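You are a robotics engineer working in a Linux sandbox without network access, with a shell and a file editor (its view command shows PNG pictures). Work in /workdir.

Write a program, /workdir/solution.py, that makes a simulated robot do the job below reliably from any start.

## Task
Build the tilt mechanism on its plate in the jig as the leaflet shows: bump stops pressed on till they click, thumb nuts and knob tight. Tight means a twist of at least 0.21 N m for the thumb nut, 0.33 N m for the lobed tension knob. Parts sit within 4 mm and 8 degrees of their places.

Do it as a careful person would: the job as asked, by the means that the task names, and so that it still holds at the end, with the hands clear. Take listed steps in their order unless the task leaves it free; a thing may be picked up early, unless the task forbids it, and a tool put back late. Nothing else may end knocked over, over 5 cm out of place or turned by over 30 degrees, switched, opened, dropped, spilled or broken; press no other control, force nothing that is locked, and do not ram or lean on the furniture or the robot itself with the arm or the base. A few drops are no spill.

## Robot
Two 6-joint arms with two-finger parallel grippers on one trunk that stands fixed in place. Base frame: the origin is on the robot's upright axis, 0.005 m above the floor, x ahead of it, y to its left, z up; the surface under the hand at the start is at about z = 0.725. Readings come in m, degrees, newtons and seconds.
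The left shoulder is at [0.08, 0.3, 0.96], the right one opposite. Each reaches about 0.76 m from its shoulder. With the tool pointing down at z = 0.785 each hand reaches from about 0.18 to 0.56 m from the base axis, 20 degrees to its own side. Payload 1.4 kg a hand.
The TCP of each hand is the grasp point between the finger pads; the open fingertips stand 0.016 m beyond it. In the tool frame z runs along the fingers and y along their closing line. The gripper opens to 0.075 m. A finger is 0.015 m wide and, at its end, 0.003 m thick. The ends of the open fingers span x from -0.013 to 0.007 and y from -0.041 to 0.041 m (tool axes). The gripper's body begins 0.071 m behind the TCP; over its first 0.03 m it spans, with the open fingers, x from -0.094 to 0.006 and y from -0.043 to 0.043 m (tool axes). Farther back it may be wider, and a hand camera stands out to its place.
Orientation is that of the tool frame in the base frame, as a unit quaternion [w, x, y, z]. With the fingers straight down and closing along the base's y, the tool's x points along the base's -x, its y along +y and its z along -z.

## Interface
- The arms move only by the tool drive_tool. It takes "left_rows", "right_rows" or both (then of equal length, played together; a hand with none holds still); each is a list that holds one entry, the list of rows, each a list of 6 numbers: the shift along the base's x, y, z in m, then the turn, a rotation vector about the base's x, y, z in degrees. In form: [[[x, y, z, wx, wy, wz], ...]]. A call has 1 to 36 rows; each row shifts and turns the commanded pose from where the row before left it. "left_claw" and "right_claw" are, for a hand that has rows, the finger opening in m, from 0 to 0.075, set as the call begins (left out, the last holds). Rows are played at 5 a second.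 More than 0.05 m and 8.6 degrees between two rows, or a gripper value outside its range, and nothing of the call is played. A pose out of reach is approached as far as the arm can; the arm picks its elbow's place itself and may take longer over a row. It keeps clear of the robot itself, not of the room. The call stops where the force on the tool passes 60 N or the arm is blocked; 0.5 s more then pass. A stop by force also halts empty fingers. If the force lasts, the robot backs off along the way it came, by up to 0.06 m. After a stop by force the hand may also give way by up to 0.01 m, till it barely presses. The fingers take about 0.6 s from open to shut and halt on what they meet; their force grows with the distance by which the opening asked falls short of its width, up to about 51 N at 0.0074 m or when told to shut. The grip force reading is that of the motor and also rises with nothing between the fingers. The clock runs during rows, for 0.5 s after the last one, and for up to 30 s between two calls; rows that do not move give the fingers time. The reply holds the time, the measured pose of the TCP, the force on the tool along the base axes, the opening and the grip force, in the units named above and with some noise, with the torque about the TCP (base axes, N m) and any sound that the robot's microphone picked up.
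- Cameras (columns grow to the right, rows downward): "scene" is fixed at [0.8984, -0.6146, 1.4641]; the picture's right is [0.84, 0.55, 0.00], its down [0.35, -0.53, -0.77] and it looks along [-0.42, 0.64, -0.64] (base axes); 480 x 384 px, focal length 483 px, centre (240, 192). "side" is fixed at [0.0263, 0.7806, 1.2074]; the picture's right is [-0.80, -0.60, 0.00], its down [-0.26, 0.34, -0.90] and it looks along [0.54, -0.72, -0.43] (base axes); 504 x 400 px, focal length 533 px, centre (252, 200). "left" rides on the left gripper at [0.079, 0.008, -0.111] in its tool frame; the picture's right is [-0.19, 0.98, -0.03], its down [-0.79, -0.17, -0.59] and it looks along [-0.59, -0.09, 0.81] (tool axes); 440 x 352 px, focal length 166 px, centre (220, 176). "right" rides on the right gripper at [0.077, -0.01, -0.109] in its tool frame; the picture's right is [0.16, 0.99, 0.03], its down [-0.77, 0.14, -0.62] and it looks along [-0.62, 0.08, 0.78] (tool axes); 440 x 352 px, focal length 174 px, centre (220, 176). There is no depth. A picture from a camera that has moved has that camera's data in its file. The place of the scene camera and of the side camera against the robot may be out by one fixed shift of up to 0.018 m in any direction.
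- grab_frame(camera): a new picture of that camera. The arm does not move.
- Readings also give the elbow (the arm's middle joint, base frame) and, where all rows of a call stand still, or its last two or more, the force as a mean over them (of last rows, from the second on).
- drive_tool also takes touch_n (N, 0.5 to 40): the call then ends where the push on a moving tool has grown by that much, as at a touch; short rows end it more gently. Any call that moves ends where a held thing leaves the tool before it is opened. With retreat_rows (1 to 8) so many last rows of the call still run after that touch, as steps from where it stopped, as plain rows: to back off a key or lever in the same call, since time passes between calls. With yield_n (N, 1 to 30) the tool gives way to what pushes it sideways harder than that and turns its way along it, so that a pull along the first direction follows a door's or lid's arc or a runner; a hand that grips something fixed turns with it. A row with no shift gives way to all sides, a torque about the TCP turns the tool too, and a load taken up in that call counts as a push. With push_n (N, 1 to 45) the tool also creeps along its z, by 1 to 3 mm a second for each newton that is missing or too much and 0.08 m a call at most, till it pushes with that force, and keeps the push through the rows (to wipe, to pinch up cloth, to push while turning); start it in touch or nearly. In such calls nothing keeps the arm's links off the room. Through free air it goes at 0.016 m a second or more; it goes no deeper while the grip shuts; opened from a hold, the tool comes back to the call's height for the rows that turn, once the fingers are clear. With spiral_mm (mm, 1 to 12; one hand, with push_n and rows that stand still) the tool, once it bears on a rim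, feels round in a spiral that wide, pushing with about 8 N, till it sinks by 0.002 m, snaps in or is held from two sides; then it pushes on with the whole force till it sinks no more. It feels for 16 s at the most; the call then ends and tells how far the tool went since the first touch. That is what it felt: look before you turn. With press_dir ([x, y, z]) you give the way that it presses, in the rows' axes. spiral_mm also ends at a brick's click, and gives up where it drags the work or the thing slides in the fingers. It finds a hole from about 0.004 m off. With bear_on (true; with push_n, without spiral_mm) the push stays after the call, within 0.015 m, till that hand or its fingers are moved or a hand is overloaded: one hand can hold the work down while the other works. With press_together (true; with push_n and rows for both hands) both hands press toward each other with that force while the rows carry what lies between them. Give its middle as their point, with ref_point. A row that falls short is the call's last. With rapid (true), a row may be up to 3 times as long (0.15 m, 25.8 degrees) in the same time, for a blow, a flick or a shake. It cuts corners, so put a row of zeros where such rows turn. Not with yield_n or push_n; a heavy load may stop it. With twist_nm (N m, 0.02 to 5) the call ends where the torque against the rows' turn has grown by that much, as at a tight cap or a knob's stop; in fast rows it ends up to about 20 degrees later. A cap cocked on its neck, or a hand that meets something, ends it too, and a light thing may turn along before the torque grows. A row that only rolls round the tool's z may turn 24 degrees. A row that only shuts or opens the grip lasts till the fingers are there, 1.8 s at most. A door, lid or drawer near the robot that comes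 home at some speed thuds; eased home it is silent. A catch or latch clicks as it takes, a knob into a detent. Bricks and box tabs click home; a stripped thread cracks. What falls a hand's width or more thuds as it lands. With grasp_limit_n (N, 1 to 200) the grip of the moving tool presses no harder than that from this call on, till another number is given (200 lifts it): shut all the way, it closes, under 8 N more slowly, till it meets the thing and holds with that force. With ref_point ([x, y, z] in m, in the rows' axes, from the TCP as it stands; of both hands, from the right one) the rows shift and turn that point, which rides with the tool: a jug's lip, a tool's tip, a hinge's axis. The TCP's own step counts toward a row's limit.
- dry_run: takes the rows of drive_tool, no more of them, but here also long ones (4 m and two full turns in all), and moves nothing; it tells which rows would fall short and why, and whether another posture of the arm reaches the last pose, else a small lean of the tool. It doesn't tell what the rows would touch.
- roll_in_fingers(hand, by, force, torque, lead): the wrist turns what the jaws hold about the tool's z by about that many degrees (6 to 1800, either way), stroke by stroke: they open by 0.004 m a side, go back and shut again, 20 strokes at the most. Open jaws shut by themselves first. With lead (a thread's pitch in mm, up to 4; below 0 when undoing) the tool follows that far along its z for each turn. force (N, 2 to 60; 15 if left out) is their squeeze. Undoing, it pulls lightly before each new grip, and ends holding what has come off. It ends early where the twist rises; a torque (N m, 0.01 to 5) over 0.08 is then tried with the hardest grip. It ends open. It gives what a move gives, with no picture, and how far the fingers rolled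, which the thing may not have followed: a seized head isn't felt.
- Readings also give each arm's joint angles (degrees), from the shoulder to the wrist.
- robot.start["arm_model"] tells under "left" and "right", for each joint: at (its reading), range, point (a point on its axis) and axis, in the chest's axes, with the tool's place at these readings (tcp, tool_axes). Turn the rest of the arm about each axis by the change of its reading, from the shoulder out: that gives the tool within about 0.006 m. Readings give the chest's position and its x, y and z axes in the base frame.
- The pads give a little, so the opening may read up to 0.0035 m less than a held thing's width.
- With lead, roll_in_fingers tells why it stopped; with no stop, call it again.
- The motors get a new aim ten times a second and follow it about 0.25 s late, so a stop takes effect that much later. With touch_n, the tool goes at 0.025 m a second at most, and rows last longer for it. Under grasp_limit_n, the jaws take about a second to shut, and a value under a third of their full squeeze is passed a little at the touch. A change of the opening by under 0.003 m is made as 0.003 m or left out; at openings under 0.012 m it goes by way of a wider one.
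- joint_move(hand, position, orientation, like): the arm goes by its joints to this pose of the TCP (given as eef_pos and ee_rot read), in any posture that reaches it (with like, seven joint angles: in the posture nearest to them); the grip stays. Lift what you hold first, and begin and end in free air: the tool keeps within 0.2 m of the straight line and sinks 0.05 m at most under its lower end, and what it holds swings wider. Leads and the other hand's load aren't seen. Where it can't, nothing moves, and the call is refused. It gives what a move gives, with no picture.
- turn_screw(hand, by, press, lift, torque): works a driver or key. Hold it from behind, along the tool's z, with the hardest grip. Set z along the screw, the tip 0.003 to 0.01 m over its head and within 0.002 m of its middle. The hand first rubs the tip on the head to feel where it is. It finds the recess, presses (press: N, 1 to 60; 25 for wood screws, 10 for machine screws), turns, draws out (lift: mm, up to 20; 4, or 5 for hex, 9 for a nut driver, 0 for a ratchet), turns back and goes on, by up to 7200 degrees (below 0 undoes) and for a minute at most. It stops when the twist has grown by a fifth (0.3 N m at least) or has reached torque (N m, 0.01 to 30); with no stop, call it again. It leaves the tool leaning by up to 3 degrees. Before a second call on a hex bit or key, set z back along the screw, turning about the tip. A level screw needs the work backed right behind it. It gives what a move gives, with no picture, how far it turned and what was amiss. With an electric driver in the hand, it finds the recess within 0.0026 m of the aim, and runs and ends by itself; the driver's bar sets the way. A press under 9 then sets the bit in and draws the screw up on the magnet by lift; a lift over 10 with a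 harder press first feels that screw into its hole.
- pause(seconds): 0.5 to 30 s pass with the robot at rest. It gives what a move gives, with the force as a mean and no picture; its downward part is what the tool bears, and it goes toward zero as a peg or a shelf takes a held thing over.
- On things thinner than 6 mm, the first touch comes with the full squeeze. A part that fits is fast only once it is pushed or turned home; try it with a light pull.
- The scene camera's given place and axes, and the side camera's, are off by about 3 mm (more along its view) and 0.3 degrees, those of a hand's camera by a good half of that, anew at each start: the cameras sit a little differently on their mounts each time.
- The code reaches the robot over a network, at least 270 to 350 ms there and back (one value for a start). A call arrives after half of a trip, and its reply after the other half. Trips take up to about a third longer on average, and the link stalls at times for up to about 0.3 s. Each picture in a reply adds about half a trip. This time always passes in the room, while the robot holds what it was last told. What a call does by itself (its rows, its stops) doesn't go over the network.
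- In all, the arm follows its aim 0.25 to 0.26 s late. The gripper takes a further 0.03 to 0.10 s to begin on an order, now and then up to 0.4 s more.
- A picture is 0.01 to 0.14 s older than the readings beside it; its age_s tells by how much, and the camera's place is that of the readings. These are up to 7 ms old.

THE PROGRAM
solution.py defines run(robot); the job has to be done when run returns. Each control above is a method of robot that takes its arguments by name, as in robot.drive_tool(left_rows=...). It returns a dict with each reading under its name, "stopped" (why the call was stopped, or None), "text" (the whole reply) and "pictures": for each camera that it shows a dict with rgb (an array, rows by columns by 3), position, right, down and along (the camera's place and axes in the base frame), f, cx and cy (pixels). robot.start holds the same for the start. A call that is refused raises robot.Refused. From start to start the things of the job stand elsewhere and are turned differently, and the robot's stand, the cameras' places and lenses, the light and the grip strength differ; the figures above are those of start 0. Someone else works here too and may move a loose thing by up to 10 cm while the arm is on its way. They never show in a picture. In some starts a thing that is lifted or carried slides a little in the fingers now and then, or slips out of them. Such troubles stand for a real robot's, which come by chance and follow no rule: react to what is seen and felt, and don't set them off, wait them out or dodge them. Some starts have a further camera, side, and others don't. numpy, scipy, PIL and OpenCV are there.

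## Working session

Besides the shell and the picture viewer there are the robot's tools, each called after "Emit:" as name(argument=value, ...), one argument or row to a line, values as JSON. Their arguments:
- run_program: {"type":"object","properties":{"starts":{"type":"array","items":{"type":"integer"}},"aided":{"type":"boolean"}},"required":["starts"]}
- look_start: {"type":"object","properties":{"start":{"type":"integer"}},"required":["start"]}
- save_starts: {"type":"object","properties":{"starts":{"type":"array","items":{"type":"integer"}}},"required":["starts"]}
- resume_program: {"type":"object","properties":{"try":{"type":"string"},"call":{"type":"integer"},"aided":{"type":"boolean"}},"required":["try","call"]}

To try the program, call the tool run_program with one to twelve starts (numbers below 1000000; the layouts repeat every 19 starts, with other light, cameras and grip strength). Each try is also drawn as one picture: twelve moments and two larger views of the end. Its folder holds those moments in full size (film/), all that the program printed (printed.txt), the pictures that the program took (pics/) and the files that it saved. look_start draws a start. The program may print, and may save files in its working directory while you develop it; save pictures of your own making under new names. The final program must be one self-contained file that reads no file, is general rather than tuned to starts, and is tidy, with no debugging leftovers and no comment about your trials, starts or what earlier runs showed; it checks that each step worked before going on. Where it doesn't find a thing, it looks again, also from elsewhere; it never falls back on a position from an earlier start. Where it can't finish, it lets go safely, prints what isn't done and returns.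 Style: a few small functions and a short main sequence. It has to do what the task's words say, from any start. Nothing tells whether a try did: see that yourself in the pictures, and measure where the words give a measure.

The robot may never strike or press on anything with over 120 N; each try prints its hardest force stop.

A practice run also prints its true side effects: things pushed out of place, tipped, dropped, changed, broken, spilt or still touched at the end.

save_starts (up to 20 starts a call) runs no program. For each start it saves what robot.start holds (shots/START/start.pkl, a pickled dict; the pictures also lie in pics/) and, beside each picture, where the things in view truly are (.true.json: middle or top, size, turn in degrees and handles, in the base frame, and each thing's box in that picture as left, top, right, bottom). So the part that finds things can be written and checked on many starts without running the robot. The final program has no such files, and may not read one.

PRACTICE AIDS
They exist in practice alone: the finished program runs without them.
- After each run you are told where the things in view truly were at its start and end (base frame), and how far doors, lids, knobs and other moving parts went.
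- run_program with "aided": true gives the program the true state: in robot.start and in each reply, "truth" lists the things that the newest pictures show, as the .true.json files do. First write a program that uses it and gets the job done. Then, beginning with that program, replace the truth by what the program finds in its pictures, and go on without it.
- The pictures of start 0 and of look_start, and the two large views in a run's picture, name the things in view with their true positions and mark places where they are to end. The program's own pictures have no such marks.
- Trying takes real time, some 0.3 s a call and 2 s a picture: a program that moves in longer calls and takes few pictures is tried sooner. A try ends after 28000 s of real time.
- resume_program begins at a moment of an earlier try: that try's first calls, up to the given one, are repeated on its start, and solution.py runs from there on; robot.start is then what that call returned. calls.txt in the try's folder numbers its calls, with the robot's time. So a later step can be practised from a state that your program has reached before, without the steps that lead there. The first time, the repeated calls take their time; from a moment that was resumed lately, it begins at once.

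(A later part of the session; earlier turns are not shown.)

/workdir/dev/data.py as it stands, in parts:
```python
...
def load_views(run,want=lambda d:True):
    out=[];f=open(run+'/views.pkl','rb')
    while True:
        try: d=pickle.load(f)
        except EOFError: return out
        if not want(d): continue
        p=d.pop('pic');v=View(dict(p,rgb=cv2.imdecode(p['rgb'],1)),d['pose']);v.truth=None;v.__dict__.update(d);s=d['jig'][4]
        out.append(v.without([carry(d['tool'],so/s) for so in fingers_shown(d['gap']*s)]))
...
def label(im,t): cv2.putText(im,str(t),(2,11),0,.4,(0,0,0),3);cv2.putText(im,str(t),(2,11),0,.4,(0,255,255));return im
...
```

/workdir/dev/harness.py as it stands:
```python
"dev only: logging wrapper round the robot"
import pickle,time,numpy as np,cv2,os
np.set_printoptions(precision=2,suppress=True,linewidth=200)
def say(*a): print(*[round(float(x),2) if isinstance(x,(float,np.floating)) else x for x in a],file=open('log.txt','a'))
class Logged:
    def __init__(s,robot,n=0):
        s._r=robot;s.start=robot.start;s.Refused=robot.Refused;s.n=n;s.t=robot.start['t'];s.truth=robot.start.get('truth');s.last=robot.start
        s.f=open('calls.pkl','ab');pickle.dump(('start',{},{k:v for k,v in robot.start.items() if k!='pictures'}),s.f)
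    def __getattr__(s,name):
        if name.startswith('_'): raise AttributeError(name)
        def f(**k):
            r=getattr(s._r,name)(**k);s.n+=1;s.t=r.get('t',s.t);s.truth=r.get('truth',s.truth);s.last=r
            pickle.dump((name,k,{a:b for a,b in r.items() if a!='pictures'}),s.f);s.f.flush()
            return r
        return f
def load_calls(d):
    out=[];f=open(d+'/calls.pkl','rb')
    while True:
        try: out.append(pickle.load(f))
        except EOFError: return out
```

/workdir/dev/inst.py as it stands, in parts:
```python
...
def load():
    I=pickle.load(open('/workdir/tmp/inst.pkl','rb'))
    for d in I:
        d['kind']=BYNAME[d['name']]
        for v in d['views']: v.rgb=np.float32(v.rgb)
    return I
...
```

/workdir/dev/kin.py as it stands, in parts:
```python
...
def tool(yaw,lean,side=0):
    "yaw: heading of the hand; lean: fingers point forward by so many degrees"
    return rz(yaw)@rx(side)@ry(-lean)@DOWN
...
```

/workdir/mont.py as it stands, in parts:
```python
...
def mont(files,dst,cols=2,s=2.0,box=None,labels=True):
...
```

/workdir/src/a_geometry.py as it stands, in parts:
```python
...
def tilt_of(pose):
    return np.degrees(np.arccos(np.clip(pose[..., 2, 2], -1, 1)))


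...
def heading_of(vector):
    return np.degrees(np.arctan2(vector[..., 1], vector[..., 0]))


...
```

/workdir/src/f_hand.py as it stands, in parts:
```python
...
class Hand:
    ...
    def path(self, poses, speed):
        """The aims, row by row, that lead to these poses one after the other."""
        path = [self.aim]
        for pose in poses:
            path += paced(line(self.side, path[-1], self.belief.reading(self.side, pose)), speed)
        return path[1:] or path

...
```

View /workdir/tmp/a.png

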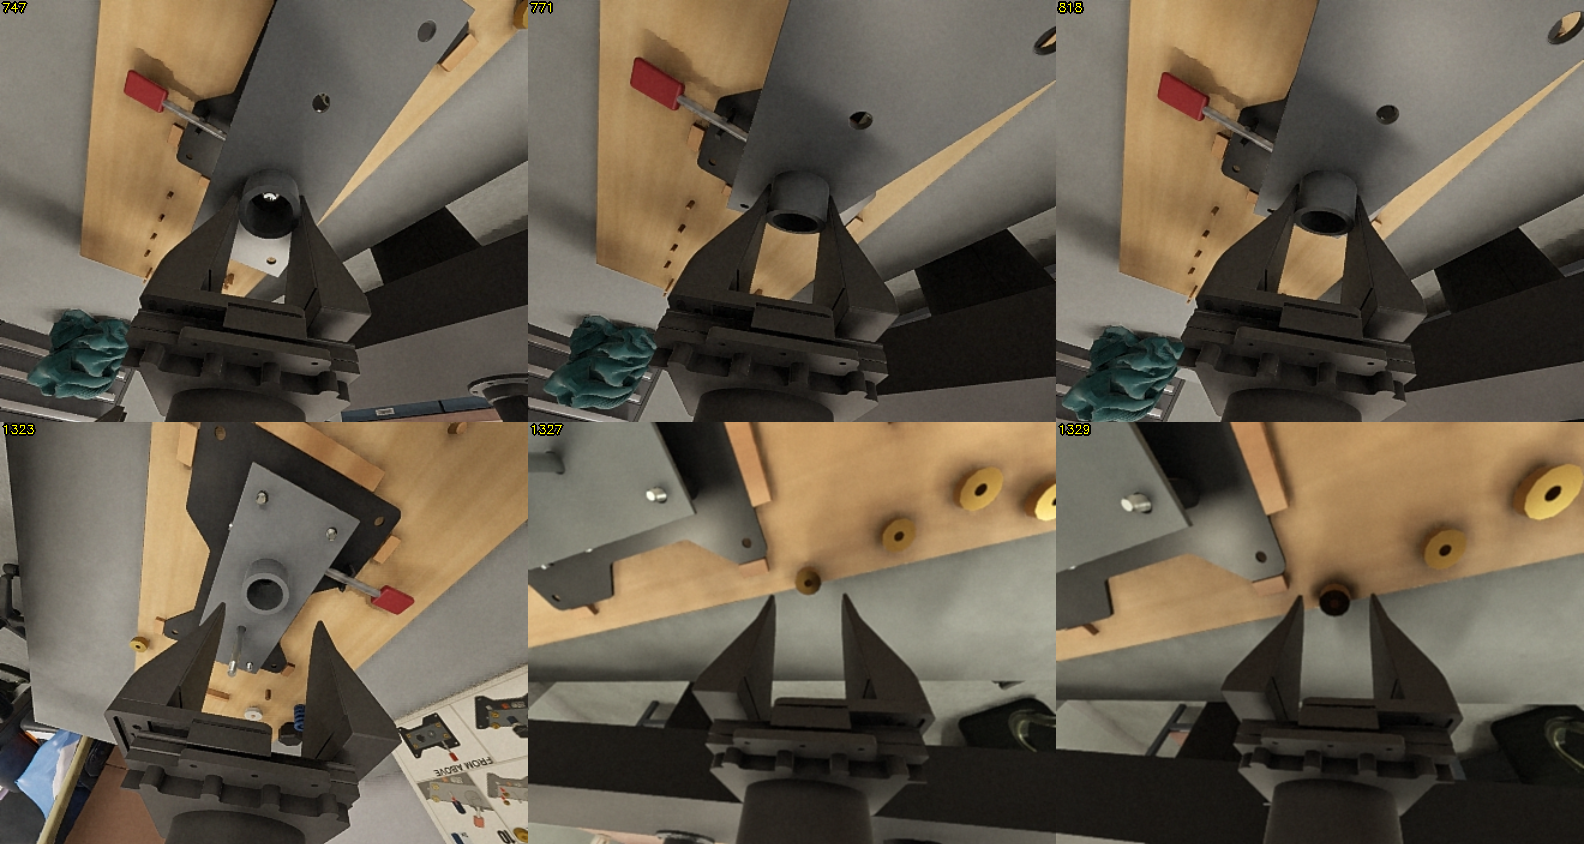

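```bash
cd /workdir && python3 - <<'E'
import sys;sys.path[:0]=['dev','src']
from data import *
ims=[]
for r in sorted(glob.glob('runs/01[56]_*')):
    V=load_views(r,lambda d:d['part']=='mechanism cover')
    if not V: continue
    h=V[0].hold
    print(r,[v.n for v in V][:6],'phi %.0f'%np.degrees(np.arccos(abs(h[1,1]))),'tool heading %.0f'%(heading_of(V[1].tool[:3,1])-90),'agree',[v.agree for v in V][:4],'tilts',[round(180-tilt_of(v.hold),1) for v in V][:5],'jig',V[0].jig[[0,1,3]].round())
    if r.endswith('016_start19'): ims+=[label(v.pixels[...,::-1].copy(),v.n) for v in V if v.n>1020]
mont(ims[:12],'tmp/a.png',4,1)
E
dev/lg 016_start25 527 548 | cut -c1-150;  dev/lg 016_start29 606 633 | cut -c1-150
```

```text
runs/015_start12 [651, 654, 661] phi 79 tool heading -259 agree [np.int64(96), np.int64(126), np.int64(136)] tilts [np.float64(0.2), np.float64(0.2), np.float64(0.1)] jig [397.  -0.  12.]
runs/015_start13 [658, 661, 668] phi 31 tool heading -211 agree [np.int64(41), np.int64(81), np.int64(97)] tilts [np.float64(0.3), np.float64(0.3), np.float64(3.3)] jig [394.  -1.  -5.]
runs/015_start2 [473, 476, 483] phi 54 tool heading -234 agree [np.int64(37), np.int64(106), np.int64(121)] tilts [np.float64(0.1), np.float64(0.1), np.float64(0.6)] jig [389.  -7.  14.]
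runs/015_start33 [295, 298, 305] phi 46 tool heading -226 agree [np.int64(47), np.int64(75), np.int64(77)] tilts [np.float64(0.0), np.float64(0.3), np.float64(0.3)] jig [401.  -0.   7.]
runs/015_start34 [272, 275, 282] phi 31 tool heading -31 agree [np.int64(93), np.int64(182), np.int64(162)] tilts [np.float64(0.1), np.float64(0.2), np.float64(0.3)] jig [398.  -1. -10.]
runs/015_start35 [490, 493, 500] phi 43 tool heading -223 agree [np.int64(48), np.int64(101), np.int64(110)] tilts [np.float64(0.1), np.float64(0.1), np.float64(0.7)] jig [402.  -4.   3.]
runs/015_start36 [373, 376, 383] phi 27 tool heading -208 agree [np.int64(98), np.int64(95), np.int64(113)] tilts [np.float64(0.1), np.float64(0.1), np.float64(0.6)] jig [403.   1.  -7.]
runs/015_start5 [553, 556, 563] phi 44 tool heading -224 agree [np.int64(41), np.int64(94), np.int64(101)] tilts [np.float64(0.1), np.float64(0.2), np.float64(0.2)] jig [395.  -2.  -2.]
runs/016_start19 [744, 747, 771, 818, 864, 890] phi 69 tool heading -249 agree [np.int64(45), np.int64(136), np.int64(102), np.int64(110)] tilts [np.float64(0.4), np.float64(0.4), np.float64(0.4), np.float64(0.2), np.float64(0.3)] jig [390.  -5.  15.]
runs/016_start22 [574, 577, 585] phi 48 tool heading -227 agree [np.int64(57), np.int64(122), np.int64(133)] tilts [np.float64(0.2), np.float64(0.3), np.float64(3.4)] jig [392.  -2.  -0.]
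runs/016_start23 [618, 621, 629] phi 30 tool heading -210 agree [np.int64(51), np.int64(97), np.int64(101)] tilts [np.float64(0.2), np.float64(0.3), np.float64(0.2)] jig [401.  -1. -11.]
runs/016_start25 [527, 530, 538] phi 38 tool heading -218 agree [np.int64(48), np.int64(73), np.int64(90)] tilts [np.float64(0.1), np.float64(0.1), np.float64(1.6)] jig [397.  -4. -10.]
runs/016_start26 [705, 708, 716] phi 3 tool heading -1 agree [np.int64(145), np.int64(194), np.int64(157)] tilts [np.float64(3.4), np.float64(2.4), np.float64(1.7)] jig [399.  -3.  -7.]
runs/016_start27 [569, 572, 580] phi 22 tool heading -202 agree [np.int64(85), np.int64(119), np.int64(124)] tilts [np.float64(0.3), np.float64(0.3), np.float64(0.4)] jig [400.   1. -16.]
runs/016_start29 [606, 609, 623] phi 54 tool heading -234 agree [np.int64(52), np.int64(96), np.int64(113)] tilts [np.float64(0.2), np.float64(0.2), np.float64(0.4)] jig [397.   0.   7.]
runs/016_start30 [556, 559, 566] phi 62 tool heading -242 agree [np.int64(88), np.int64(131), np.int64(142)] tilts [np.float64(0.3), np.float64(0.2), np.float64(0.1)] jig [396.  -2.   8.]
runs/016_start32 [803, 806, 814] phi 31 tool heading -210 agree [np.int64(55), np.int64(87), np.int64(95)] tilts [np.float64(0.2), np.float64(0.3), np.float64(0.4)] jig [396.  -6. -10.]
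runs/016_start37 [533, 536, 544] phi 37 tool heading -218 agree [np.int64(46), np.int64(71), np.int64(93)] tilts [np.float64(0.1), np.float64(0.0), np.float64(0.3)] jig [398.  -0.  -3.]
 527 1134 look 48 [-0.15 -0.1 0.18 0 -0.01 0.07]
 527 1134 hold moved [0 -0.4 0.1 -0.1 0 -0.2]
 528 1138 r glide 11r [-12.7 -284.9 58.1] err [-1.2 -3.5 -4.6 -1.2 0.2 -0.2] F [-2 0 -4] gap 37.2 part [-14.5 -257.2 32.1] t1.3 
 528 1138 > insert Way(right c0.0 w38 at[-12 -280 37] lean-0 hd-36 ->[0 4 34] t0) Seat(mechanism cover [0 4 34])
 528 1138 > slide_on right Seat(mechanism cover [0 4 34]) [0 4 34] t0.0
 529 1145 r glide 33r [-5.3 35.4 126.7] err [-4.3 3 -9.7 0.7 1.7 0.2] F [6 4 -2] gap 36.9 part [-5 7.3 100.9] t1.8 
 530 1145 look 73 [-0.11 0.31 -0.15 0.02 0.08 0.18]
 530 1145 hold moved [0.4 0 0.8 -0.4 -1.4 -1.8]
 531 1148 r glide 7r [-2.4 32.2 124.5] err [-1.4 -0.7 -4.4 0 0.6 0.1] F [-8 -9 -5] gap 36.9 part [-1.6 3.3 98.6] t0.6 
 532 1150 r glide 7r [-1.6 33.4 125.8] err [-0.6 0.5 -3.1 0.1 0.7 -0.2] F [1 2 -4] gap 36.9 part [-1 4.6 99.8] t0.7 
 533 1153 r glide 7r [-1.5 34.1 127.6] err [-0.5 1.3 -1.3 0.2 0.2 -0.1] F [2 2 -4] gap 36.9 part [-0.6 5.4 101.6] t0.3 
 534 1155 r land 8r [-1.9 33.2 124] err [-0.8 0.4 0.6 0.1 0.1 0] F [-2 -2 -5] gap 36.9 part [-0.9 4.4 98] t0.1 
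 535 1157 r press6/0 7r [-3.1 30.9 113.4] err [-2.1 -1.9 -10.1 -0.8 1 0.2] F [1 0 -5] gap 36.9 part [-2.4 1.7 87.8] t1.2 
 535 1157 > swing_cover right Seat(mechanism cover [0 4 34])
 535 1157 > lower right [0 4 34] t0.0 [-1.1 32.8 59.9] t178.4 20
 536 1160 r land 10r [-2.6 33.6 94.4] err [-1.6 0.7 0.7 -0.1 0.1 0] F [-6 -8 -4] gap 36.9 part [-1.6 4.7 68.6] t0.2 
 537 1162 r land 8r [-2.1 32.8 79] err [-1 -0.1 -0.9 0 0.2 0] F [-1 -2 -4] gap 36.7 part [-1.1 3.9 53.1] t0.2 
 538 1162 look 90 [0.38 0.19 0.37 0.02 0.09 0.14]
 538 1162 hold moved [0.6 -0.2 -0.6 0.1 1.5 -1]
 539 1165 r land 4r [0 31.7 76.8] err [0.6 -1 -0.9 -0.1 0.1 0.2] F [5 6 -4] gap 36.7 part [0.6 3 51.1] t0.2 
 540 1167 r land 9r [-1.1 31.9 68.8] err [-0.5 -0.9 -1 0 0 0] F [3 3 -4] gap 36.7 part [-0.5 3.1 43] t0.0 
 541 1170 r press6/0 7r [-2.2 31.9 63.4] err [-1.6 -0.8 -6.3 -0.2 0.4 0.2] F [8 8 -5] gap 36.7 part [-1.7 3.1 37.7] t0.4 
 541 1170 > push_down right Seat(mechanism cover [0 4 34]) [0 4 34] t0.0 [-0.6 32.7 59.8] t179.8
 541 1170 > lower right [0 4 34] t0.0 [-0.6 32.7 59.8] t179.8 -1.50
 542 1172 r land 6r [-0.9 31.3 60.1] err [-0.4 -1.4 1.8 -0.3 -0.3 -0.2] F [-5 -6 -4] gap 36.7 part [-0.3 2.4 34.5] t0.4 
 543 1174 r press6/0 7r [-1.4 31.7 60.1] err [-0.9 -1 1.8 -0.3 -0.2 -0.3] F [4 5 -2] gap 36.7 part [-0.9 2.8 34.4] t0.3 
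 543 1174 < push_down True
 543 1174 < swing_cover True
 543 1174 > let_go right 38
 544 1175 r go 1r [-1.4 31.4 60.5] err [0.1 -0.3 1.4 0 -0.1 0] F [3 3 -5] gap 36.7 
 545 1176 r go 3r [1.6 32.2 68.8] err [3.1 0.5 9.8 0.5 -1.2 0.1] F [0 2 -1] gap 45.9 
 546 1179 r land 9r [3.1 31.6 96.6] err [4.5 -0.1 11.5 0.1 -1.4 0] F [0 0 -0] gap 45.9 
 547 1180 r go 1r [3.3 29.1 110.3] err [4.8 -2.6 10.2 -0.3 -1.2 0] F [-3 -3 -2] gap 62.3 
 548 1180 look 125 [0.25 0.44 -0.38 0.03 0.12 0.04]
 548 1180 < move_part True
 548 1180 FITTED Seat(mechanism cover [0 4 34]) seen 0.68 [-0.2 -0.5 -0.2 0.1 -0.1 0.3]
 548 1180 > fit Seat(thumb nut [28 88 38])
 548 1180 > move_part nut[-95 -20.5 6.4] t0 h0 s0.84 Seat(thumb nut [28 88 38])
 548 1180 < plan (Way(left c0.1 w22 at[-95 -21 19] lean-0 hd60 ->[28 88 38] t0) True)
 548 1180 > take Way(left c0.1 w22 at[-95 -21 19] lean-0 hd60 ->[28 88 38] t0) nut[-95 -20.5 6.4] t0 h0 s0.84
 606 1348 look 52 [-0.17 -0.07 0.21 0.02 -0.01 0.06]
 606 1348 hold moved [-0.2 0 0.2 -0.2 -0.1 -0.2]
 607 1352 r glide 11r [-23.2 -292.5 56.1] err [0.3 -3.4 -7.1 -0.9 0.2 0.3] F [0 0 -3] gap 37.1 part [-25.9 -265.6 29.7] t1.0 
 607 1352 > insert Way(right c0.0 w38 at[-23 -289 37] lean-0 hd-48 ->[0 4 34] t0) Seat(mechanism cover [0 4 34])
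 607 1352 > slide_on right Seat(mechanism cover [0 4 34]) [0 4 34] t0.0
 608 1359 r glide 33r [-4.8 32.3 129] err [-5.3 0.9 -7.9 0.5 2.1 -0.2] F [2 3 -3] gap 37.1 part [-6.3 5.1 102.9] t2.1 
 609 1359 look 96 [0.29 0.53 -0.35 0.13 0.06 0.16]
 609 1359 hold moved [0.3 0.2 -0.3 -0.2 -0.1 -0.1]
 610 1362 r glide 7r [-1.2 32.3 130.8] err [-1.6 0.5 2.1 0.3 0.6 0] F [0 -1 -3] gap 37.1 part [-1.9 4.7 105] t0.7 
 611 1364 r glide 7r [-1 33.9 129.5] err [-1.4 2.1 0.8 0.3 0.3 -0.1] F [-1 -2 -2] gap 37.1 part [-1.6 6.3 103.6] t0.4 
 612 1367 r glide 7r [0.6 31.9 124.2] err [0.2 0.1 -4.5 -0.1 0.4 0.2] F [6 8 -1] gap 37.1 part [0.1 4 98.6] t0.5 
 613 1369 r land 8r [-0.4 31.4 125.6] err [-0.8 -0.4 2.5 -0.1 0 0.1] F [-1 -3 -3] gap 37.1 part [-0.8 3.5 100] t0.1 
 614 1372 r press6/0 7r [-1 30.1 123.4] err [-1.4 -1.7 0.2 -0.3 -0.1 0.4] F [4 7 1] gap 37.1 part [-1.2 2.1 97.9] t0.4 
 615 1373 r go 1r [0.3 28.8 133.3] err [-0.1 -3 -0.3 -0.6 0 0.1] F [-4 -4 -5] gap 37.1 part [-0.1 0.8 108] t0.6 
 616 1375 r glide 7r [-0.6 30.8 125.1] err [-1.5 -1 -3.5 -0.1 0.3 -0.1] F [2 3 -4] gap 37.1 part [-1.1 3 99.5] t0.3 
 617 1378 r glide 7r [0.8 32.1 131.5] err [-0.1 0.3 2.8 0.2 0 0.2] F [0 1 -2] gap 37.1 part [0.5 4.4 105.7] t0.2 
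 618 1380 r glide 7r [1.2 31.9 130.3] err [0.3 0.1 1.6 0 0 -0.1] F [4 6 -2] gap 37.1 part [0.8 4.1 104.7] t0.1 
 619 1382 r land 8r [-0.3 31.8 121.8] err [-1.1 0.1 -1.4 -0.1 0.1 0] F [-1 -2 -4] gap 37.1 part [-0.7 4 96.2] t0.1 
 620 1390 r press6/3 36r [-1 29.3 112.8] err [-1.9 -2.4 -10.3 -1 0.5 0.4] F [-1 -2 -6] gap 37.1 part [-1.5 1.1 87.7] t1.2 
 620 1390 > swing_cover right Seat(mechanism cover [0 4 34])
 620 1390 > lower right [0 4 34] t0.0 [0.4 31.8 59.7] t179.6 20
 621 1394 r land 10r [0.2 29.9 93.4] err [-0.2 -1.9 0 -0.2 -0.1 -0.1] F [1 3 -4] gap 37.1 part [-0.2 2.1 67.8] t0.2 
 622 1396 r land 8r [0 31.4 81.1] err [-0.4 -0.4 1.4 0 -0.1 -0.3] F [1 1 -2] gap 37.1 part [-0.5 3.6 55.4] t0.1 
 623 1396 look 113 [0.64 0.53 -0.52 0.07 0.16 -0.01]
 623 1396 hold moved [0.1 -0.1 0 -0.2 1.3 0.3]
 624 1398 r land 4r [-0.2 30 76.9] err [-0.6 -1.3 -1.3 -0.1 -0.1 0] F [-2 -2 -4] gap 37.1 part [-0.6 2.7 50.7] t0.1 
 625 1401 r land 9r [0.8 30.3 70.9] err [0.4 -0.9 0.7 0.1 -0.1 0] F [0 -1 -2] gap 37.1 part [0.5 3.2 44.6] t0.2 
 626 1403 r press6/0 7r [-0.4 29.1 62.9] err [-0.8 -2.1 -7.3 -0.1 0.6 -0.1] F [-4 -6 -4] gap 37.1 part [-1.1 1.8 36.8] t0.6 
 626 1403 > push_down right Seat(mechanism cover [0 4 34]) [0 4 34] t0.0 [0.4 31.2 60.2] t178.9
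 626 1403 > lower right [0 4 34] t0.0 [0.4 31.2 60.2] t178.9 -1.50
 627 1406 r land 6r [0.5 30.8 61.2] err [0.1 -0.4 2.4 0 -0.3 -0.1] F [0 0 -2] gap 37.1 part [0.2 3.5 34.9] t0.3 
 628 1408 r press6/0 7r [-0.3 30 60.3] err [-0.7 -1.2 1.5 -0.1 0 0] F [0 0 -0] gap 37.1 part [-0.7 2.7 34.1] t0.1 
 628 1408 < push_down True
 628 1408 < swing_cover True
 628 1408 > let_go right 38
 629 1409 r go 1r [0.4 29.5 61.8] err [0.7 -0.5 2.6 0.3 -0.4 0] F [6 9 -3] gap 37.1 
 630 1410 r go 3r [0.3 29 61.4] err [0.6 -1 2.1 0.1 -0.5 0] F [1 1 -2] gap 45.7 
 631 1413 r land 9r [2.7 28.3 94] err [3 -1.7 8.7 -0.2 -1.5 -0.1] F [3 2 -0] gap 45.7 
 632 1414 r go 1r [1.1 28 106.5] err [1.3 -2 6.2 -0.3 -1.3 -0.2] F [-1 -2 -1] gap 61.6 
 633 1414 look 150 [1.16 -0.82 -0.18 0 0.04 -0.02]
 633 1414 < move_part True
 633 1414 FITTED Seat(mechanism cover [0 4 34]) seen 0.66 [-0.6 -1 0.4 0.2 -0.1 0.1]
 633 1414 > fit Seat(thumb nut [28 88 38])
 633 1414 > move_part nut[-110.5 52.4 6.2] t1 h0 s0.75 Seat(thumb nut [28 88 38])
 633 1414 < plan (Way(left c0.1 w22 at[-110 52 19] lean-0 hd-24 ->[28 88 38] t0) True)
 633 1414 > take Way(left c0.1 w22 at[-110 52 19] lean-0 hd-24 ->[28 88 38] t0) nut[-110.5 52.4 6.2] t1 h0 s0.75
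```

View /workdir/tmp/a.png

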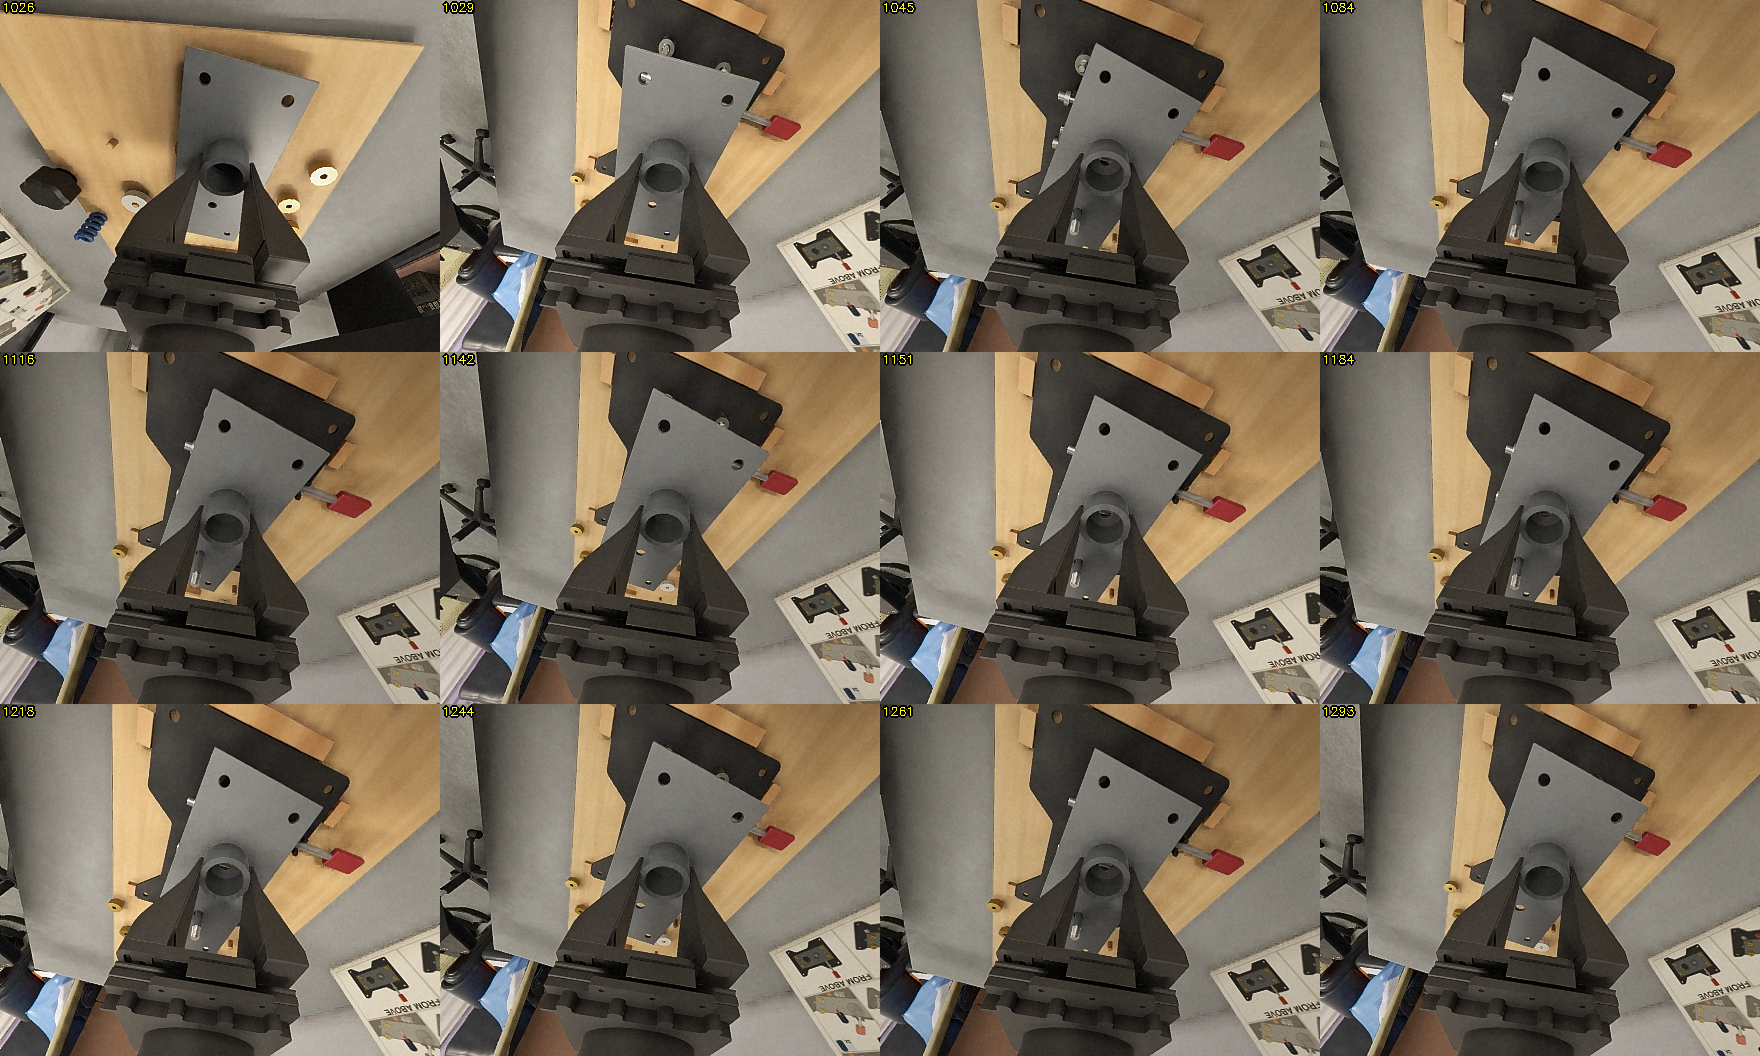

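```bash
cd /workdir && dev/lg 016_start19 1012 1062 | cut -c1-150; python3 - <<'E'
import sys;sys.path[:0]=['/workdir/dev','/workdir/src']
import os;os.chdir('/workdir/tmp')
from exp import *
np.set_printoptions(precision=2,suppress=True,linewidth=200)
for r in sorted(glob.glob('/workdir/runs/016_*')):
    B=pickle.load(open(r+'/ck_s11.pkl','rb'))[0]
    print(r[-7:],[h.droop for h in B.hands])
E
```

```text
1012 2457 r go 9r [2.3 32.4 135.9] err [0 1.4 -3.4 0.1 0.2 -0.5] F [1 0 -5] gap 36.4 part [0.9 4.8 104.7] t0.6 
1012 2457 ! FAILED slide_on the mechanism cover does not go on
1012 2457 ! FAILED insert the mechanism cover does not go on
1012 2457 > put_back Way(right c0.0 w38 at[-10 -315 37] lean-0 hd-84 ->[0 4 34] t0)
1013 2465 r glide 36r [-7 -317.1 57.7] err [2.9 -1.9 5.8 -2.3 -0.6 -0.2] F [0 0 -2] gap 36.4 part [1.6 -291.7 25.8] t1.8 
1014 2468 r go 8r [-7.2 -315.5 45.4] err [2.7 -0.3 9.4 -1.1 -0.7 0.1] F [-2 1 0] gap 36.4 part [1.3 -289.4 14] t1.2 
1014 2468 > let_go right 38
1015 2469 r go 3r [-7.1 -315.1 44.5] err [0.1 0.4 0.2 -0.6 -0.1 -0.1] F [2 0 -2] gap 36.4 
1016 2471 r go 3r [-8.1 -314.4 44.7] err [-0.9 1.1 0.4 -0.6 0.3 0.1] F [2 0 -1] gap 46.4 
1017 2473 r land 9r [-5.8 -314 77.8] err [1.4 1.5 7.4 -0.3 -0.7 0] F [1 1 1] gap 46.4 
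1018 2475 r go 1r [-7.8 -313.3 89] err [-0.6 2.2 3.6 0 -0.2 0] F [0 -1 -1] gap 61.5 
1018 2475 < move_part True
1018 2475 > move_part cover[1 -289.4 29] t1 h165 s0.72 Seat(mechanism cover [0 4 34])
1018 2475 < plan (Way(right c1.0 w38 at[-6 -317 39] lean4 hd84 ->[0 4 34] t0) True)
1018 2475 > take Way(right c1.0 w38 at[-6 -317 39] lean4 hd84 ->[0 4 34] t0) cover[1 -289.4 29] t1 h165 s0.72
1019 2482 r glide 31r [-5.9 -315.8 85.7] err [0.4 1.2 6.8 -0.3 -0.4 -0.1] F [0 0 0] gap 61.5 
1020 2482 look 126 [0.47 -0.22 0.29 -0.04 -0.06 0.1]
1020 2482 < locate (0.32 [0.3 -289.7 14.2] t2.2)
1021 2486 r glide 10r [-7.7 -317.2 47] err [-0.2 -0.1 2.1 -0.2 -0.2 0] F [-1 -1 0] gap 61.5 
1022 2486 look 70 [-0.19 -0.7 -0.05 0.05 -0.02 -0.07]
1023 2489 r glide 7r [-8.6 -316.1 40.9] err [1.1 -0.2 2 0 -0.2 -0.2] F [-2 0 0] gap 61.5 
1024 2491 r glide 7r [-9.4 -315.4 39.8] err [0.3 0.4 0.9 0 -0.2 -0.1] F [1 0 -0] gap 61.5 
1025 2493 r go 5r [-8.9 -315.6 39.8] err [0.7 0.2 0.9 -0.1 -0.4 -0.1] F [0 0 0] gap 37.3 
1026 2493 look 69 [0.09 -0.57 0.12 0.03 -0.04 -0.02]
1026 2493 hold moved [0 0.5 0 -0.6 0.3 -0.3]
1027 2496 r glide 11r [-15.1 -314.4 55.1] err [-6.3 1.7 -9.9 0.4 1.3 -0.1] F [-6 0 -3] gap 37.3 part [-8.4 -287.4 28.4] t0.5 
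1027 2496 > insert Way(right c1.0 w38 at[-6 -317 39] lean4 hd84 ->[0 4 34] t0) Seat(mechanism cover [0 4 34])
1027 2496 > slide_on right Seat(mechanism cover [0 4 34]) [0 4 34] t0.0
1028 2504 r glide 32r [0.5 27.2 129.8] err [0.8 -4.8 -7.7 -0.3 1 0.1] F [-1 -1 -4] gap 37.3 part [0.4 -0.9 103.5] t1.0 
1029 2504 look 104 [-0.48 -0.36 -0.66 0 0.04 0.01]
1029 2504 hold moved [-0.3 0.4 0.2 -0.4 -0.2 -0.4]
1030 2506 r glide 7r [1.5 30.7 130] err [1.8 -1.6 0.3 -0.2 0.1 -0.1] F [1 2 -2] gap 37.3 part [1.8 2.3 103.4] t0.2 
1031 2509 r glide 7r [0.9 32 129.8] err [1.3 -0.3 0.1 0 -0.3 -0.1] F [2 1 -4] gap 37.3 part [1.3 3.7 103.1] t0.3 
1032 2511 r glide 7r [0 31.9 131.1] err [0.3 -0.3 1.4 -0.1 0.1 -0.2] F [-1 0 -4] gap 37.3 part [0.2 3.7 104.5] t0.2 
1033 2513 r land 8r [-0.4 31.5 124.8] err [0 -0.8 0.6 -0.1 0 -0.1] F [-2 -2 -4] gap 37.3 part [0 3.2 98.2] t0.1 
1034 2516 r press6/0 7r [-2.9 30.4 119.8] err [-2.5 -1.8 -4.4 -0.8 0.6 0.4] F [6 4 -3] gap 37.3 part [-2.5 1.8 93.5] t1.0 
1034 2516 > swing_cover right Seat(mechanism cover [0 4 34])
1034 2516 > lower right [0 4 34] t0.0 [-0.4 32.3 60.7] t175.5 20
1035 2518 r land 9r [2.9 33.8 112.7] err [3.3 1.6 12.5 0.7 -1.3 0.3] F [0 0 -1] gap 37.1 part [4.1 5.9 85.7] t1.5 
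1036 2520 r go 3r [-0.8 31.7 114.7] err [-0.4 -0.5 3.3 0.3 -0.4 0.3] F [-2 0 -4] gap 37.1 part [-0.1 3.6 87.9] t0.4 
1037 2527 r press2.5/4 34r [-2.7 30.5 106.5] err [-2.4 -1.8 -5 -0.6 0.5 0.2] F [-2 -3 -5] gap 36.4 part [-2.5 2 80.1] t0.8 
1038 2530 r land 10r [6.1 35.4 99.8] err [6.5 3.1 13.1 0.5 -2.1 0.2] F [0 0 -2] gap 36.4 part [7.6 7.4 72.9] t2.2 
1039 2532 r go 3r [5.4 33.8 100.8] err [5.8 1.5 2.2 0.2 -1.6 0.1] F [-1 -2 -5] gap 36.4 part [6.6 5.6 74.1] t1.6 
1040 2539 r press2.5/4 34r [5.2 33.7 95.4] err [5.6 1.4 -3.2 0.2 -1.3 0] F [-1 -1 -4] gap 36.4 part [6.2 5.5 68.7] t1.3 
1041 2542 r land 8r [6.3 34.8 92.2] err [6.6 2.5 11.6 1.2 -1.7 0] F [-1 -1 -2] gap 36.4 part [7.4 7.1 65] t2.1 
1042 2543 r go 1r [5.4 34.5 94.5] err [5.7 2.2 3.8 1 -1.5 -0.1] F [-1 -2 -4] gap 36.4 part [6.4 6.7 67.3] t1.8 
1043 2550 r press2.5/4 34r [5.7 33.3 86.4] err [6.1 1 -4.2 0.3 -1.2 -0.7] F [-3 -3 -4] gap 36.4 part [6.3 5.2 59.7] t1.3 
1044 2552 r land 6r [6.8 34.5 85.7] err [7.1 2.3 5 0.8 -1.6 -0.3] F [7 5 -3] gap 36.4 part [7.8 6.6 58.7] t1.8 
1045 2552 look 126 [1.27 -0.36 -0.16 0.04 -0.04 -0.18]
1045 2552 hold moved [-0.1 -0.1 -0.6 -0.5 0.3 1]
1046 2555 r land 4r [7.4 33.8 85] err [7.9 1.3 7.1 1 -1.7 -1.2] F [-2 -2 -3] gap 36.4 part [8.1 5.8 58.6] t2.0 
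1047 2557 r land 9r [8.2 34.4 82.8] err [8.7 1.9 13 1.4 -1.9 -1.2] F [2 2 -0] gap 36.4 part [9 6.5 56.3] t2.4 
1048 2560 r press6/0 7r [7.2 31.1 74.4] err [7.8 -1.4 4.5 0.7 -1.4 -1.7] F [-1 -2 -2] gap 36.4 part [7.5 3 48.2] t1.5 
1049 2562 r land 6r [4.2 31.8 79.9] err [5.4 -0.7 2 0.3 -1.2 -0.5] F [0 0 -5] gap 36.4 part [5.3 3.5 53.9] t1.2 
1050 2564 r land 9r [4 32.6 75.7] err [5.2 0.2 5.8 0.4 -1.4 0.1] F [1 0 -2] gap 36.4 part [5.4 4.3 49.6] t1.4 
1051 2567 r press6/0 7r [3.3 32.2 75] err [4.6 -0.3 5.1 0.2 -1.2 0.1] F [-2 -3 -1] gap 36.4 part [4.7 3.8 49] t1.2 
1052 2569 r land 6r [5.2 32.5 78.8] err [5 0 0.9 0.3 -1.3 0.3] F [6 4 -4] gap 36.4 part [6.2 4.1 52.7] t1.4 
1053 2571 r land 9r [5 32.4 75.8] err [4.9 -0.1 5.9 0.4 -1.4 0.3] F [5 5 -4] gap 36.4 part [6.1 4.1 49.8] t1.5 
1054 2574 r press6/0 7r [4.6 31.7 74.9] err [4.5 -0.9 5 0.1 -1.2 0.4] F [-1 -1 -1] gap 36.4 part [5.6 3.2 49] t1.2 
1055 2576 r land 6r [3.7 32.2 78.4] err [4.2 -0.3 0.5 0.2 -1.1 0.1] F [-1 -1 -6] gap 36.4 part [4.8 3.8 52.4] t1.1 
1056 2578 r land 9r [4.2 32.2 75.7] err [4.7 -0.3 5.8 0.2 -1.4 0] F [4 2 -2] gap 36.4 part [5.3 3.8 49.7] t1.4 
1057 2580 r press6/0 7r [3.9 31.2 75] err [4.4 -1.3 5.1 0.1 -1.2 0.1] F [-1 -1 -2] gap 36.4 part [5 2.8 49.1] t1.2 
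1058 2583 r land 6r [2.2 31.9 78] err [4.1 -0.6 0.1 0.3 -1.1 0.1] F [-6 -5 -4] gap 36.4 part [3.9 3.6 52] t1.1 
1059 2585 r land 9r [2.7 32.3 75.4] err [4.6 -0.2 5.5 0.2 -1.5 0] F [4 3 -3] gap 36.4 part [4.5 3.9 49.4] t1.5 
1060 2588 r press6/0 7r [2.3 31.1 74.7] err [4.2 -1.3 4.8 0 -1.1 0.3] F [-6 -4 0] gap 36.4 part [4.1 2.7 48.8] t1.1 
1061 2590 r land 6r [5.4 31.8 79] err [4.5 -0.7 1.1 0.3 -1.2 0.4] F [7 6 -5] gap 36.4 part [6 3.5 53] t1.2 
1062 2592 r land 9r [5 32 75.2] err [4.2 -0.5 5.3 0.1 -1.5 0] F [1 1 -2] gap 36.4 part [5.7 3.6 49.3] t1.6 
start19 [array([-0.18, -0.1 ,  0.17, -0.02, -0.03, -0.5 ]), array([ 0.28, -3.  ,  2.5 , -2.17, -0.31,  0.53])]
start22 [array([-0.36,  0.33, -0.5 , -0.09, -0.13,  0.09]), array([-0.29, -1.29, -0.89,  1.  ,  1.24, -0.11])]
start23 [array([-0.  , -0.24,  0.78, -0.58,  0.05,  0.1 ]), array([ 0.08, -1.25, -0.54,  0.64,  1.25, -0.13])]
start25 [array([-0.14, -0.15, -0.78,  0.71, -0.01, -0.21]), array([-0.12, -1.04, -0.62,  0.75,  0.97, -0.13])]
start26 [array([-0.05, -0.15, -0.25, -0.03, -0.09, -0.28]), array([ 0.18, -0.87, -1.84,  1.87, -0.39,  0.21])]
start27 [array([-0.47, -0.8 ,  1.16, -0.64, -0.1 , -0.3 ]), array([ 0.09, -1.03, -0.19, -0.15,  1.  ,  0.25])]
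start29 [array([-0.29, -0.32, -0.13,  0.09, -0.1 , -0.13]), array([ 0.  , -1.36, -0.26,  0.45,  1.26,  0.13])]
start30 [array([ 0.01,  0.09, -0.52,  0.54,  0.06,  0.02]), array([ 0.07, -2.24,  1.46, -0.6 ,  1.63,  0.66])]
start32 [array([ 0.17, -0.32,  0.24,  0.03, -0.16,  0.39]), array([ 0.21, -1.83,  0.16,  0.59,  0.68,  0.54])]
start37 [array([ 0.05, -0.26,  0.05,  0.04,  0.05, -0.15]), array([ 0.26, -1.5 , -0.3 ,  0.38,  1.43,  0.01])]
```

```bash
cd /workdir && dev/lg 016_start23 781 835 | cut -c1-160; dev/cr 016_start23 h 40 4 783-1036
```

```text
 781 1901 look 110 [-0.43 -0.99 -0.16 0 -0.03 -0.09]
 781 1901 < move_part True
 781 1901 FITTED Seat(thumb nut [-28 88 38]) seen 0.52 [1.2 1.2 -1.1 5.4 -3.7 1.9]
 781 1901 > fit Seat(thumb nut [28 -80 38])
 781 1901 > move_part nut[-73.8 -381.4 7.3] t4 h0 s0.59 Seat(thumb nut [28 -80 38])
 781 1901 < plan (Way(right c0.9 w22 at[-74 -381 20] lean4 hd-48 ->[28 -80 38] t0) True)
 781 1901 > take Way(right c0.9 w22 at[-74 -381 20] lean4 hd-48 ->[28 -80 38] t0) nut[-73.8 -381.4 7.3] t4 h0 s0.59
 782 1906 l cross 13r [-219.3 405.4 192.1] err [-1.4 1.5 -1.6 0.4 0 0.2] F [3 1 1] gap 46.2 
 783 1909 r glide 12r [-67.9 -384.7 64.7] err [6.6 -3.9 4.9 -1.8 -0.8 0.2] F [-4 0 0] gap 45.9 
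 784 1909 look 47 [-0.65 -0.51 0.07 0.03 0.01 0.09]
 784 1909 < locate (0.57 [-74.3 -380.4 0.9] t5.9)
 785 1912 r glide 10r [-72.6 -381.5 27] err [2.9 -2.1 1.2 -0.5 -0.2 0.1] F [0 -1 1] gap 45.9 
 786 1912 look 37 [-0.14 -0.39 0.09 0.01 -0.04 0.05]
 787 1915 r glide 7r [-74.1 -380.5 20.2] err [1.5 -0.9 0.4 -0.3 0 0.1] F [1 1 -0] gap 45.9 
 788 1917 r glide 7r [-73.9 -380.3 20.3] err [1.7 -0.6 0.6 -0.3 -0.3 0.1] F [-1 0 1] gap 45.9 
 789 1920 r glide 7r [-75.7 -380.1 20.7] err [-0.1 -0.5 0.9 -0.1 0.1 0] F [0 0 0] gap 45.9 
 790 1922 r go 5r [-75.8 -380.3 20.8] err [-0.2 -0.7 1 -0.1 0.1 0] F [-1 1 -0] gap 19.9 
 791 1922 look 35 [-0.18 -0.13 0.06 0.03 0.04 0.14]
 791 1922 hold moved [-0.3 0.1 0 0 -0.6 0]
 792 1925 r glide 11r [-75.9 -380.2 45.6] err [0 -0.1 -0.2 -0.2 0.2 0.1] F [-1 0 0] gap 19.9 part [-74.7 -381.6 25.8] t9.8 
 792 1925 > insert Way(right c0.9 w22 at[-74 -381 20] lean4 hd-48 ->[28 -80 38] t0) Seat(thumb nut [28 -80 38])
 792 1925 > start_thread right Seat(thumb nut [28 -80 38]) 
 793 1931 r glide 24r [32 -81.4 81.7] err [3.3 -2.9 3 0.5 -0.2 -0.2] F [-1 -1 0] gap 19.9 Tz 0.02 part [31.4 -82.7 62] t0.6 
 794 1931 look 203 [0.34 0.02 0.05 0.03 -0.01 0.13]
 794 1931 hold moved [0.1 0.2 0.5 0 0 0]
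 795 1934 r glide 7r [30.6 -78.1 72.1] err [1.7 0.4 0.9 0.4 -0.3 -0.1] F [1 1 -1] gap 19.9 Tz -0.01 part [29.8 -79.5 51.9] t0.5 
 796 1936 r glide 7r [29.9 -79 71.6] err [1 -0.5 0.4 0 -0.1 0.1] F [1 0 0] gap 19.9 Tz 0.02 part [29 -80.5 51.4] t0.1 
 797 1938 r glide 7r [28 -79.7 70] err [-1 -1.3 -1.2 -0.2 0 0.1] F [-1 0 -0] gap 19.9 Tz -0.01 part [27 -81.3 49.8] t0.2 
 798 1941 r land 8r [28.6 -78.6 67.4] err [-0.4 -0.2 1.7 0 -0.2 0.1] F [-5 -4 2] gap 19.9 Tz 0.01 part [27.7 -80.1 47.2] t0.2 
 799 1943 r press5/0 7r [29 -77.8 66.9] err [0.1 0.7 1.2 0.2 -0.3 0] F [4 2 3] gap 19.9 Tz 0.02 part [28.2 -79.3 46.7] t0.3 
 800 1948 r start_thread 21r [28.2 -81.5 66.5] err [-0.1 0.3 0.6 -0.1 0.9 0.2] F [-1 0 3] gap 19.6 Tz 0.05 part [27.5 -79.7 46.3] t0.9 
 801 1950 r land 4r [28.6 -81.1 67.2] err [0.2 0.7 1.3 0.1 0.8 0.2] F [0 0 1] gap 19.6 Tz 0.02 part [27.9 -79.3 47] t0.8 
 802 1953 r land 8r [27.7 -81 76.7] err [-0.7 0.7 -0.2 -0.3 0.8 0] F [7 3 -2] gap 19.6 Tz -0.05 part [27.1 -79.4 56.5] t0.8 
 803 1958 r start_thread 21r [28.4 -79.1 74.5] err [-0.6 -0.7 -2.4 0.1 0.4 -0.4] F [4 1 -0] gap 19.6 Tz -0.02 part [27.3 -80.6 54.2] t0.4 
 804 1959 r go 1r [28.4 -79.3 74.4] err [-0.5 -0.9 -1.9 0.1 0.4 -0.4] F [2 1 -1] gap 19.6 Tz -0.05 part [27.3 -80.8 54.1] t0.4 
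 805 1961 r glide 7r [28.6 -78.4 69.1] err [-0.9 -0.5 -2.1 0 -0.1 0] F [4 2 0] gap 19.6 Tz 0.03 part [27.6 -80 48.9] t0.1 
 806 1963 r glide 7r [29.4 -78.4 71.2] err [0 -0.5 -0.1 -0.1 0.1 0.2] F [2 1 -0] gap 19.6 Tz 0.00 part [28.4 -80 50.9] t0.2 
 807 1966 r land 8r [30.2 -77.5 68.7] err [0.8 0.5 3 0.1 0.1 -0.1] F [-3 -3 -1] gap 19.6 Tz -0.01 part [29.3 -79 48.5] t0.1 
 808 1974 r press5/3 36r [33.4 -70.9 59.6] err [3.9 7.1 -6.1 1.5 -0.6 0] F [-2 0 1] gap 19.6 Tz -0.03 part [32.7 -71.9 39.4] t1.6 
 809 1979 r start_thread 21r [36.7 -85.5 59.3] err [8.4 -3.1 0.7 -0.9 -0.4 -0.3] F [3 -2 4] gap 19.6 Tz 0.07 part [36.5 -84.1 39.1] t1.0 
 810 1981 r land 4r [36.5 -85.5 59.8] err [8.2 -3 1.2 -0.9 -0.5 -0.6] F [0 -2 -1] gap 19.6 Tz 0.06 part [36.3 -84 39.6] t1.1 
 811 1983 r land 8r [29.5 -82.6 69.5] err [1.2 -0.1 -0.1 -0.3 0.8 -0.2] F [0 0 -0] gap 19.6 Tz -0.01 part [28.8 -80.9 49.3] t0.9 
 812 1988 r start_thread 21r [29.7 -77.9 68.7] err [0.3 0.1 -0.9 0.1 0.4 -0.5] F [6 5 -1] gap 19.6 Tz -0.03 part [28.6 -79.4 48.5] t0.4 
 813 1989 r go 1r [28.8 -78.1 75.1] err [-0.6 -0.1 -1.2 0.1 0.5 -0.6] F [-1 -2 -3] gap 19.6 Tz -0.03 part [27.7 -79.6 54.8] t0.6 
 814 1992 r glide 7r [30.7 -77.6 73] err [1.2 1.4 1.8 0 -0.2 -0.2] F [4 2 -1] gap 19.6 Tz -0.02 part [29.8 -79.1 52.8] t0.2 
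 815 1994 r glide 7r [29 -78.8 69.5] err [-0.4 0.1 -1.7 0.2 0.3 0.2] F [-6 -5 0] gap 19.6 Tz 0.03 part [28 -80.3 49.3] t0.4 
 816 1996 r glide 7r [28.5 -80.4 71.1] err [-0.9 -1.4 -0.1 -0.3 0.1 -0.1] F [-1 0 -1] gap 19.6 Tz 0.01 part [27.6 -82 50.9] t0.3 
 817 1998 r land 8r [29.2 -78.6 67.5] err [-0.2 0.3 1.8 0.1 -0.1 0] F [-4 -2 0] gap 19.6 Tz 0.00 part [28.3 -80.1 47.2] t0.2 
 818 2006 r press5/5 36r [33.5 -71.8 60.4] err [4.1 7.2 -5.4 1.6 -0.7 0.3] F [0 0 -0] gap 19.6 Tz -0.02 part [32.8 -72.8 40.1] t1.7 
 819 2012 r start_thread 21r [36.4 -85.9 59.1] err [8.8 -4.2 -0.2 -0.9 -0.5 -0.4] F [5 0 0] gap 19.6 Tz 0.09 part [36.3 -84.5 38.9] t1.1 
 820 2014 r land 4r [36.6 -85.4 60.2] err [9 -3.7 0.9 -0.6 -0.8 -0.5] F [7 1 -1] gap 19.6 Tz -0.07 part [36.6 -83.9 40] t1.0 
 821 2016 r land 8r [27.9 -82.2 70.4] err [0.3 -0.5 0.1 -0.3 0.8 0] F [-2 -1 -1] gap 19.6 Tz 0.02 part [27.3 -80.6 50.2] t0.8 
 822 2021 r start_thread 21r [29.4 -79.9 68.9] err [-0.1 -0.9 -1.4 0 0.5 -0.5] F [2 2 -1] gap 19.6 Tz -0.02 part [28.3 -81.4 48.7] t0.5 
 823 2022 r go 1r [28.8 -80.1 74.2] err [-0.7 -1.1 -2.1 0.1 0.4 -0.5] F [3 3 0] gap 19.6 Tz -0.02 part [27.7 -81.6 53.9] t0.4 
 824 2022 look 212 [1 -0.23 -0.04 0.01 0.01 -0.05]
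 824 2022 hold moved [0 0 -0.2 0 -0.4 0]
 825 2025 r glide 7r [29.4 -77.4 73.8] err [1 -0.1 2.8 0.2 -0.1 0.3] F [3 2 1] gap 19.6 Tz 0.03 part [28.5 -79 53.8] t0.2 
 826 2027 r glide 7r [27.7 -77.2 71.4] err [-0.8 0.1 0.4 0.1 0.1 -0.1] F [-7 -6 1] gap 19.6 Tz 0.01 part [26.7 -78.9 51.4] t0.2 
 827 2030 r land 8r [30.1 -76.3 67.4] err [1.6 1.1 1.9 0.2 -0.4 -0.1] F [2 2 2] gap 19.6 Tz 0.00 part [29.2 -77.9 47.4] t0.4 
 828 2032 r press5/0 7r [29.3 -76.5 66.6] err [0.9 0.8 1.1 0.2 -0.4 0] F [-3 -2 2] gap 19.6 Tz 0.00 part [28.5 -78.1 46.6] t0.4 
 829 2037 r start_thread 21r [28.8 -81.7 66.2] err [-0.6 0.6 0.6 0 0.8 0.1] F [-4 -2 2] gap 19.6 Tz 0.06 part [28.1 -79.8 46.2] t0.8 
 830 2039 r land 4r [29.2 -81.9 66.9] err [-0.2 0.4 1.3 0.2 1 -0.1] F [-2 -1 0] gap 19.6 Tz 0.01 part [28.5 -79.9 47] t1.0 
 831 2041 r land 8r [29.2 -83.6 75.7] err [-0.2 -1.3 -0.9 -0.4 1 -0.1] F [-2 -1 -0] gap 19.6 Tz 0.06 part [28.5 -81.8 55.7] t1.1 
 832 2046 r start_thread 21r [28.1 -78.1 74.1] err [-0.3 -0.8 -2.4 -0.2 0.5 -0.3] F [3 2 -1] gap 19.6 Tz -0.03 part [27 -79.8 54.2] t0.5 
 833 2048 r go 1r [28 -78.5 73.5] err [-0.5 -1.1 -2.4 -0.2 0.5 -0.4] F [2 1 0] gap 19.6 Tz -0.02 part [26.8 -80.2 53.6] t0.5 
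 834 2050 r glide 7r [28.8 -78.2 70.2] err [0.3 -0.8 -0.7 -0.2 0 -0.1] F [0 0 0] gap 19.6 Tz 0.00 part [27.8 -79.9 50.3] t0.3 
 835 2052 r land 8r [30.1 -74.7 66.7] err [1.7 2.6 1.2 0.6 -0.3 0] F [2 2 0] gap 19.6 Tz 0.02 part [29.3 -76.2 46.7] t0.7 
```

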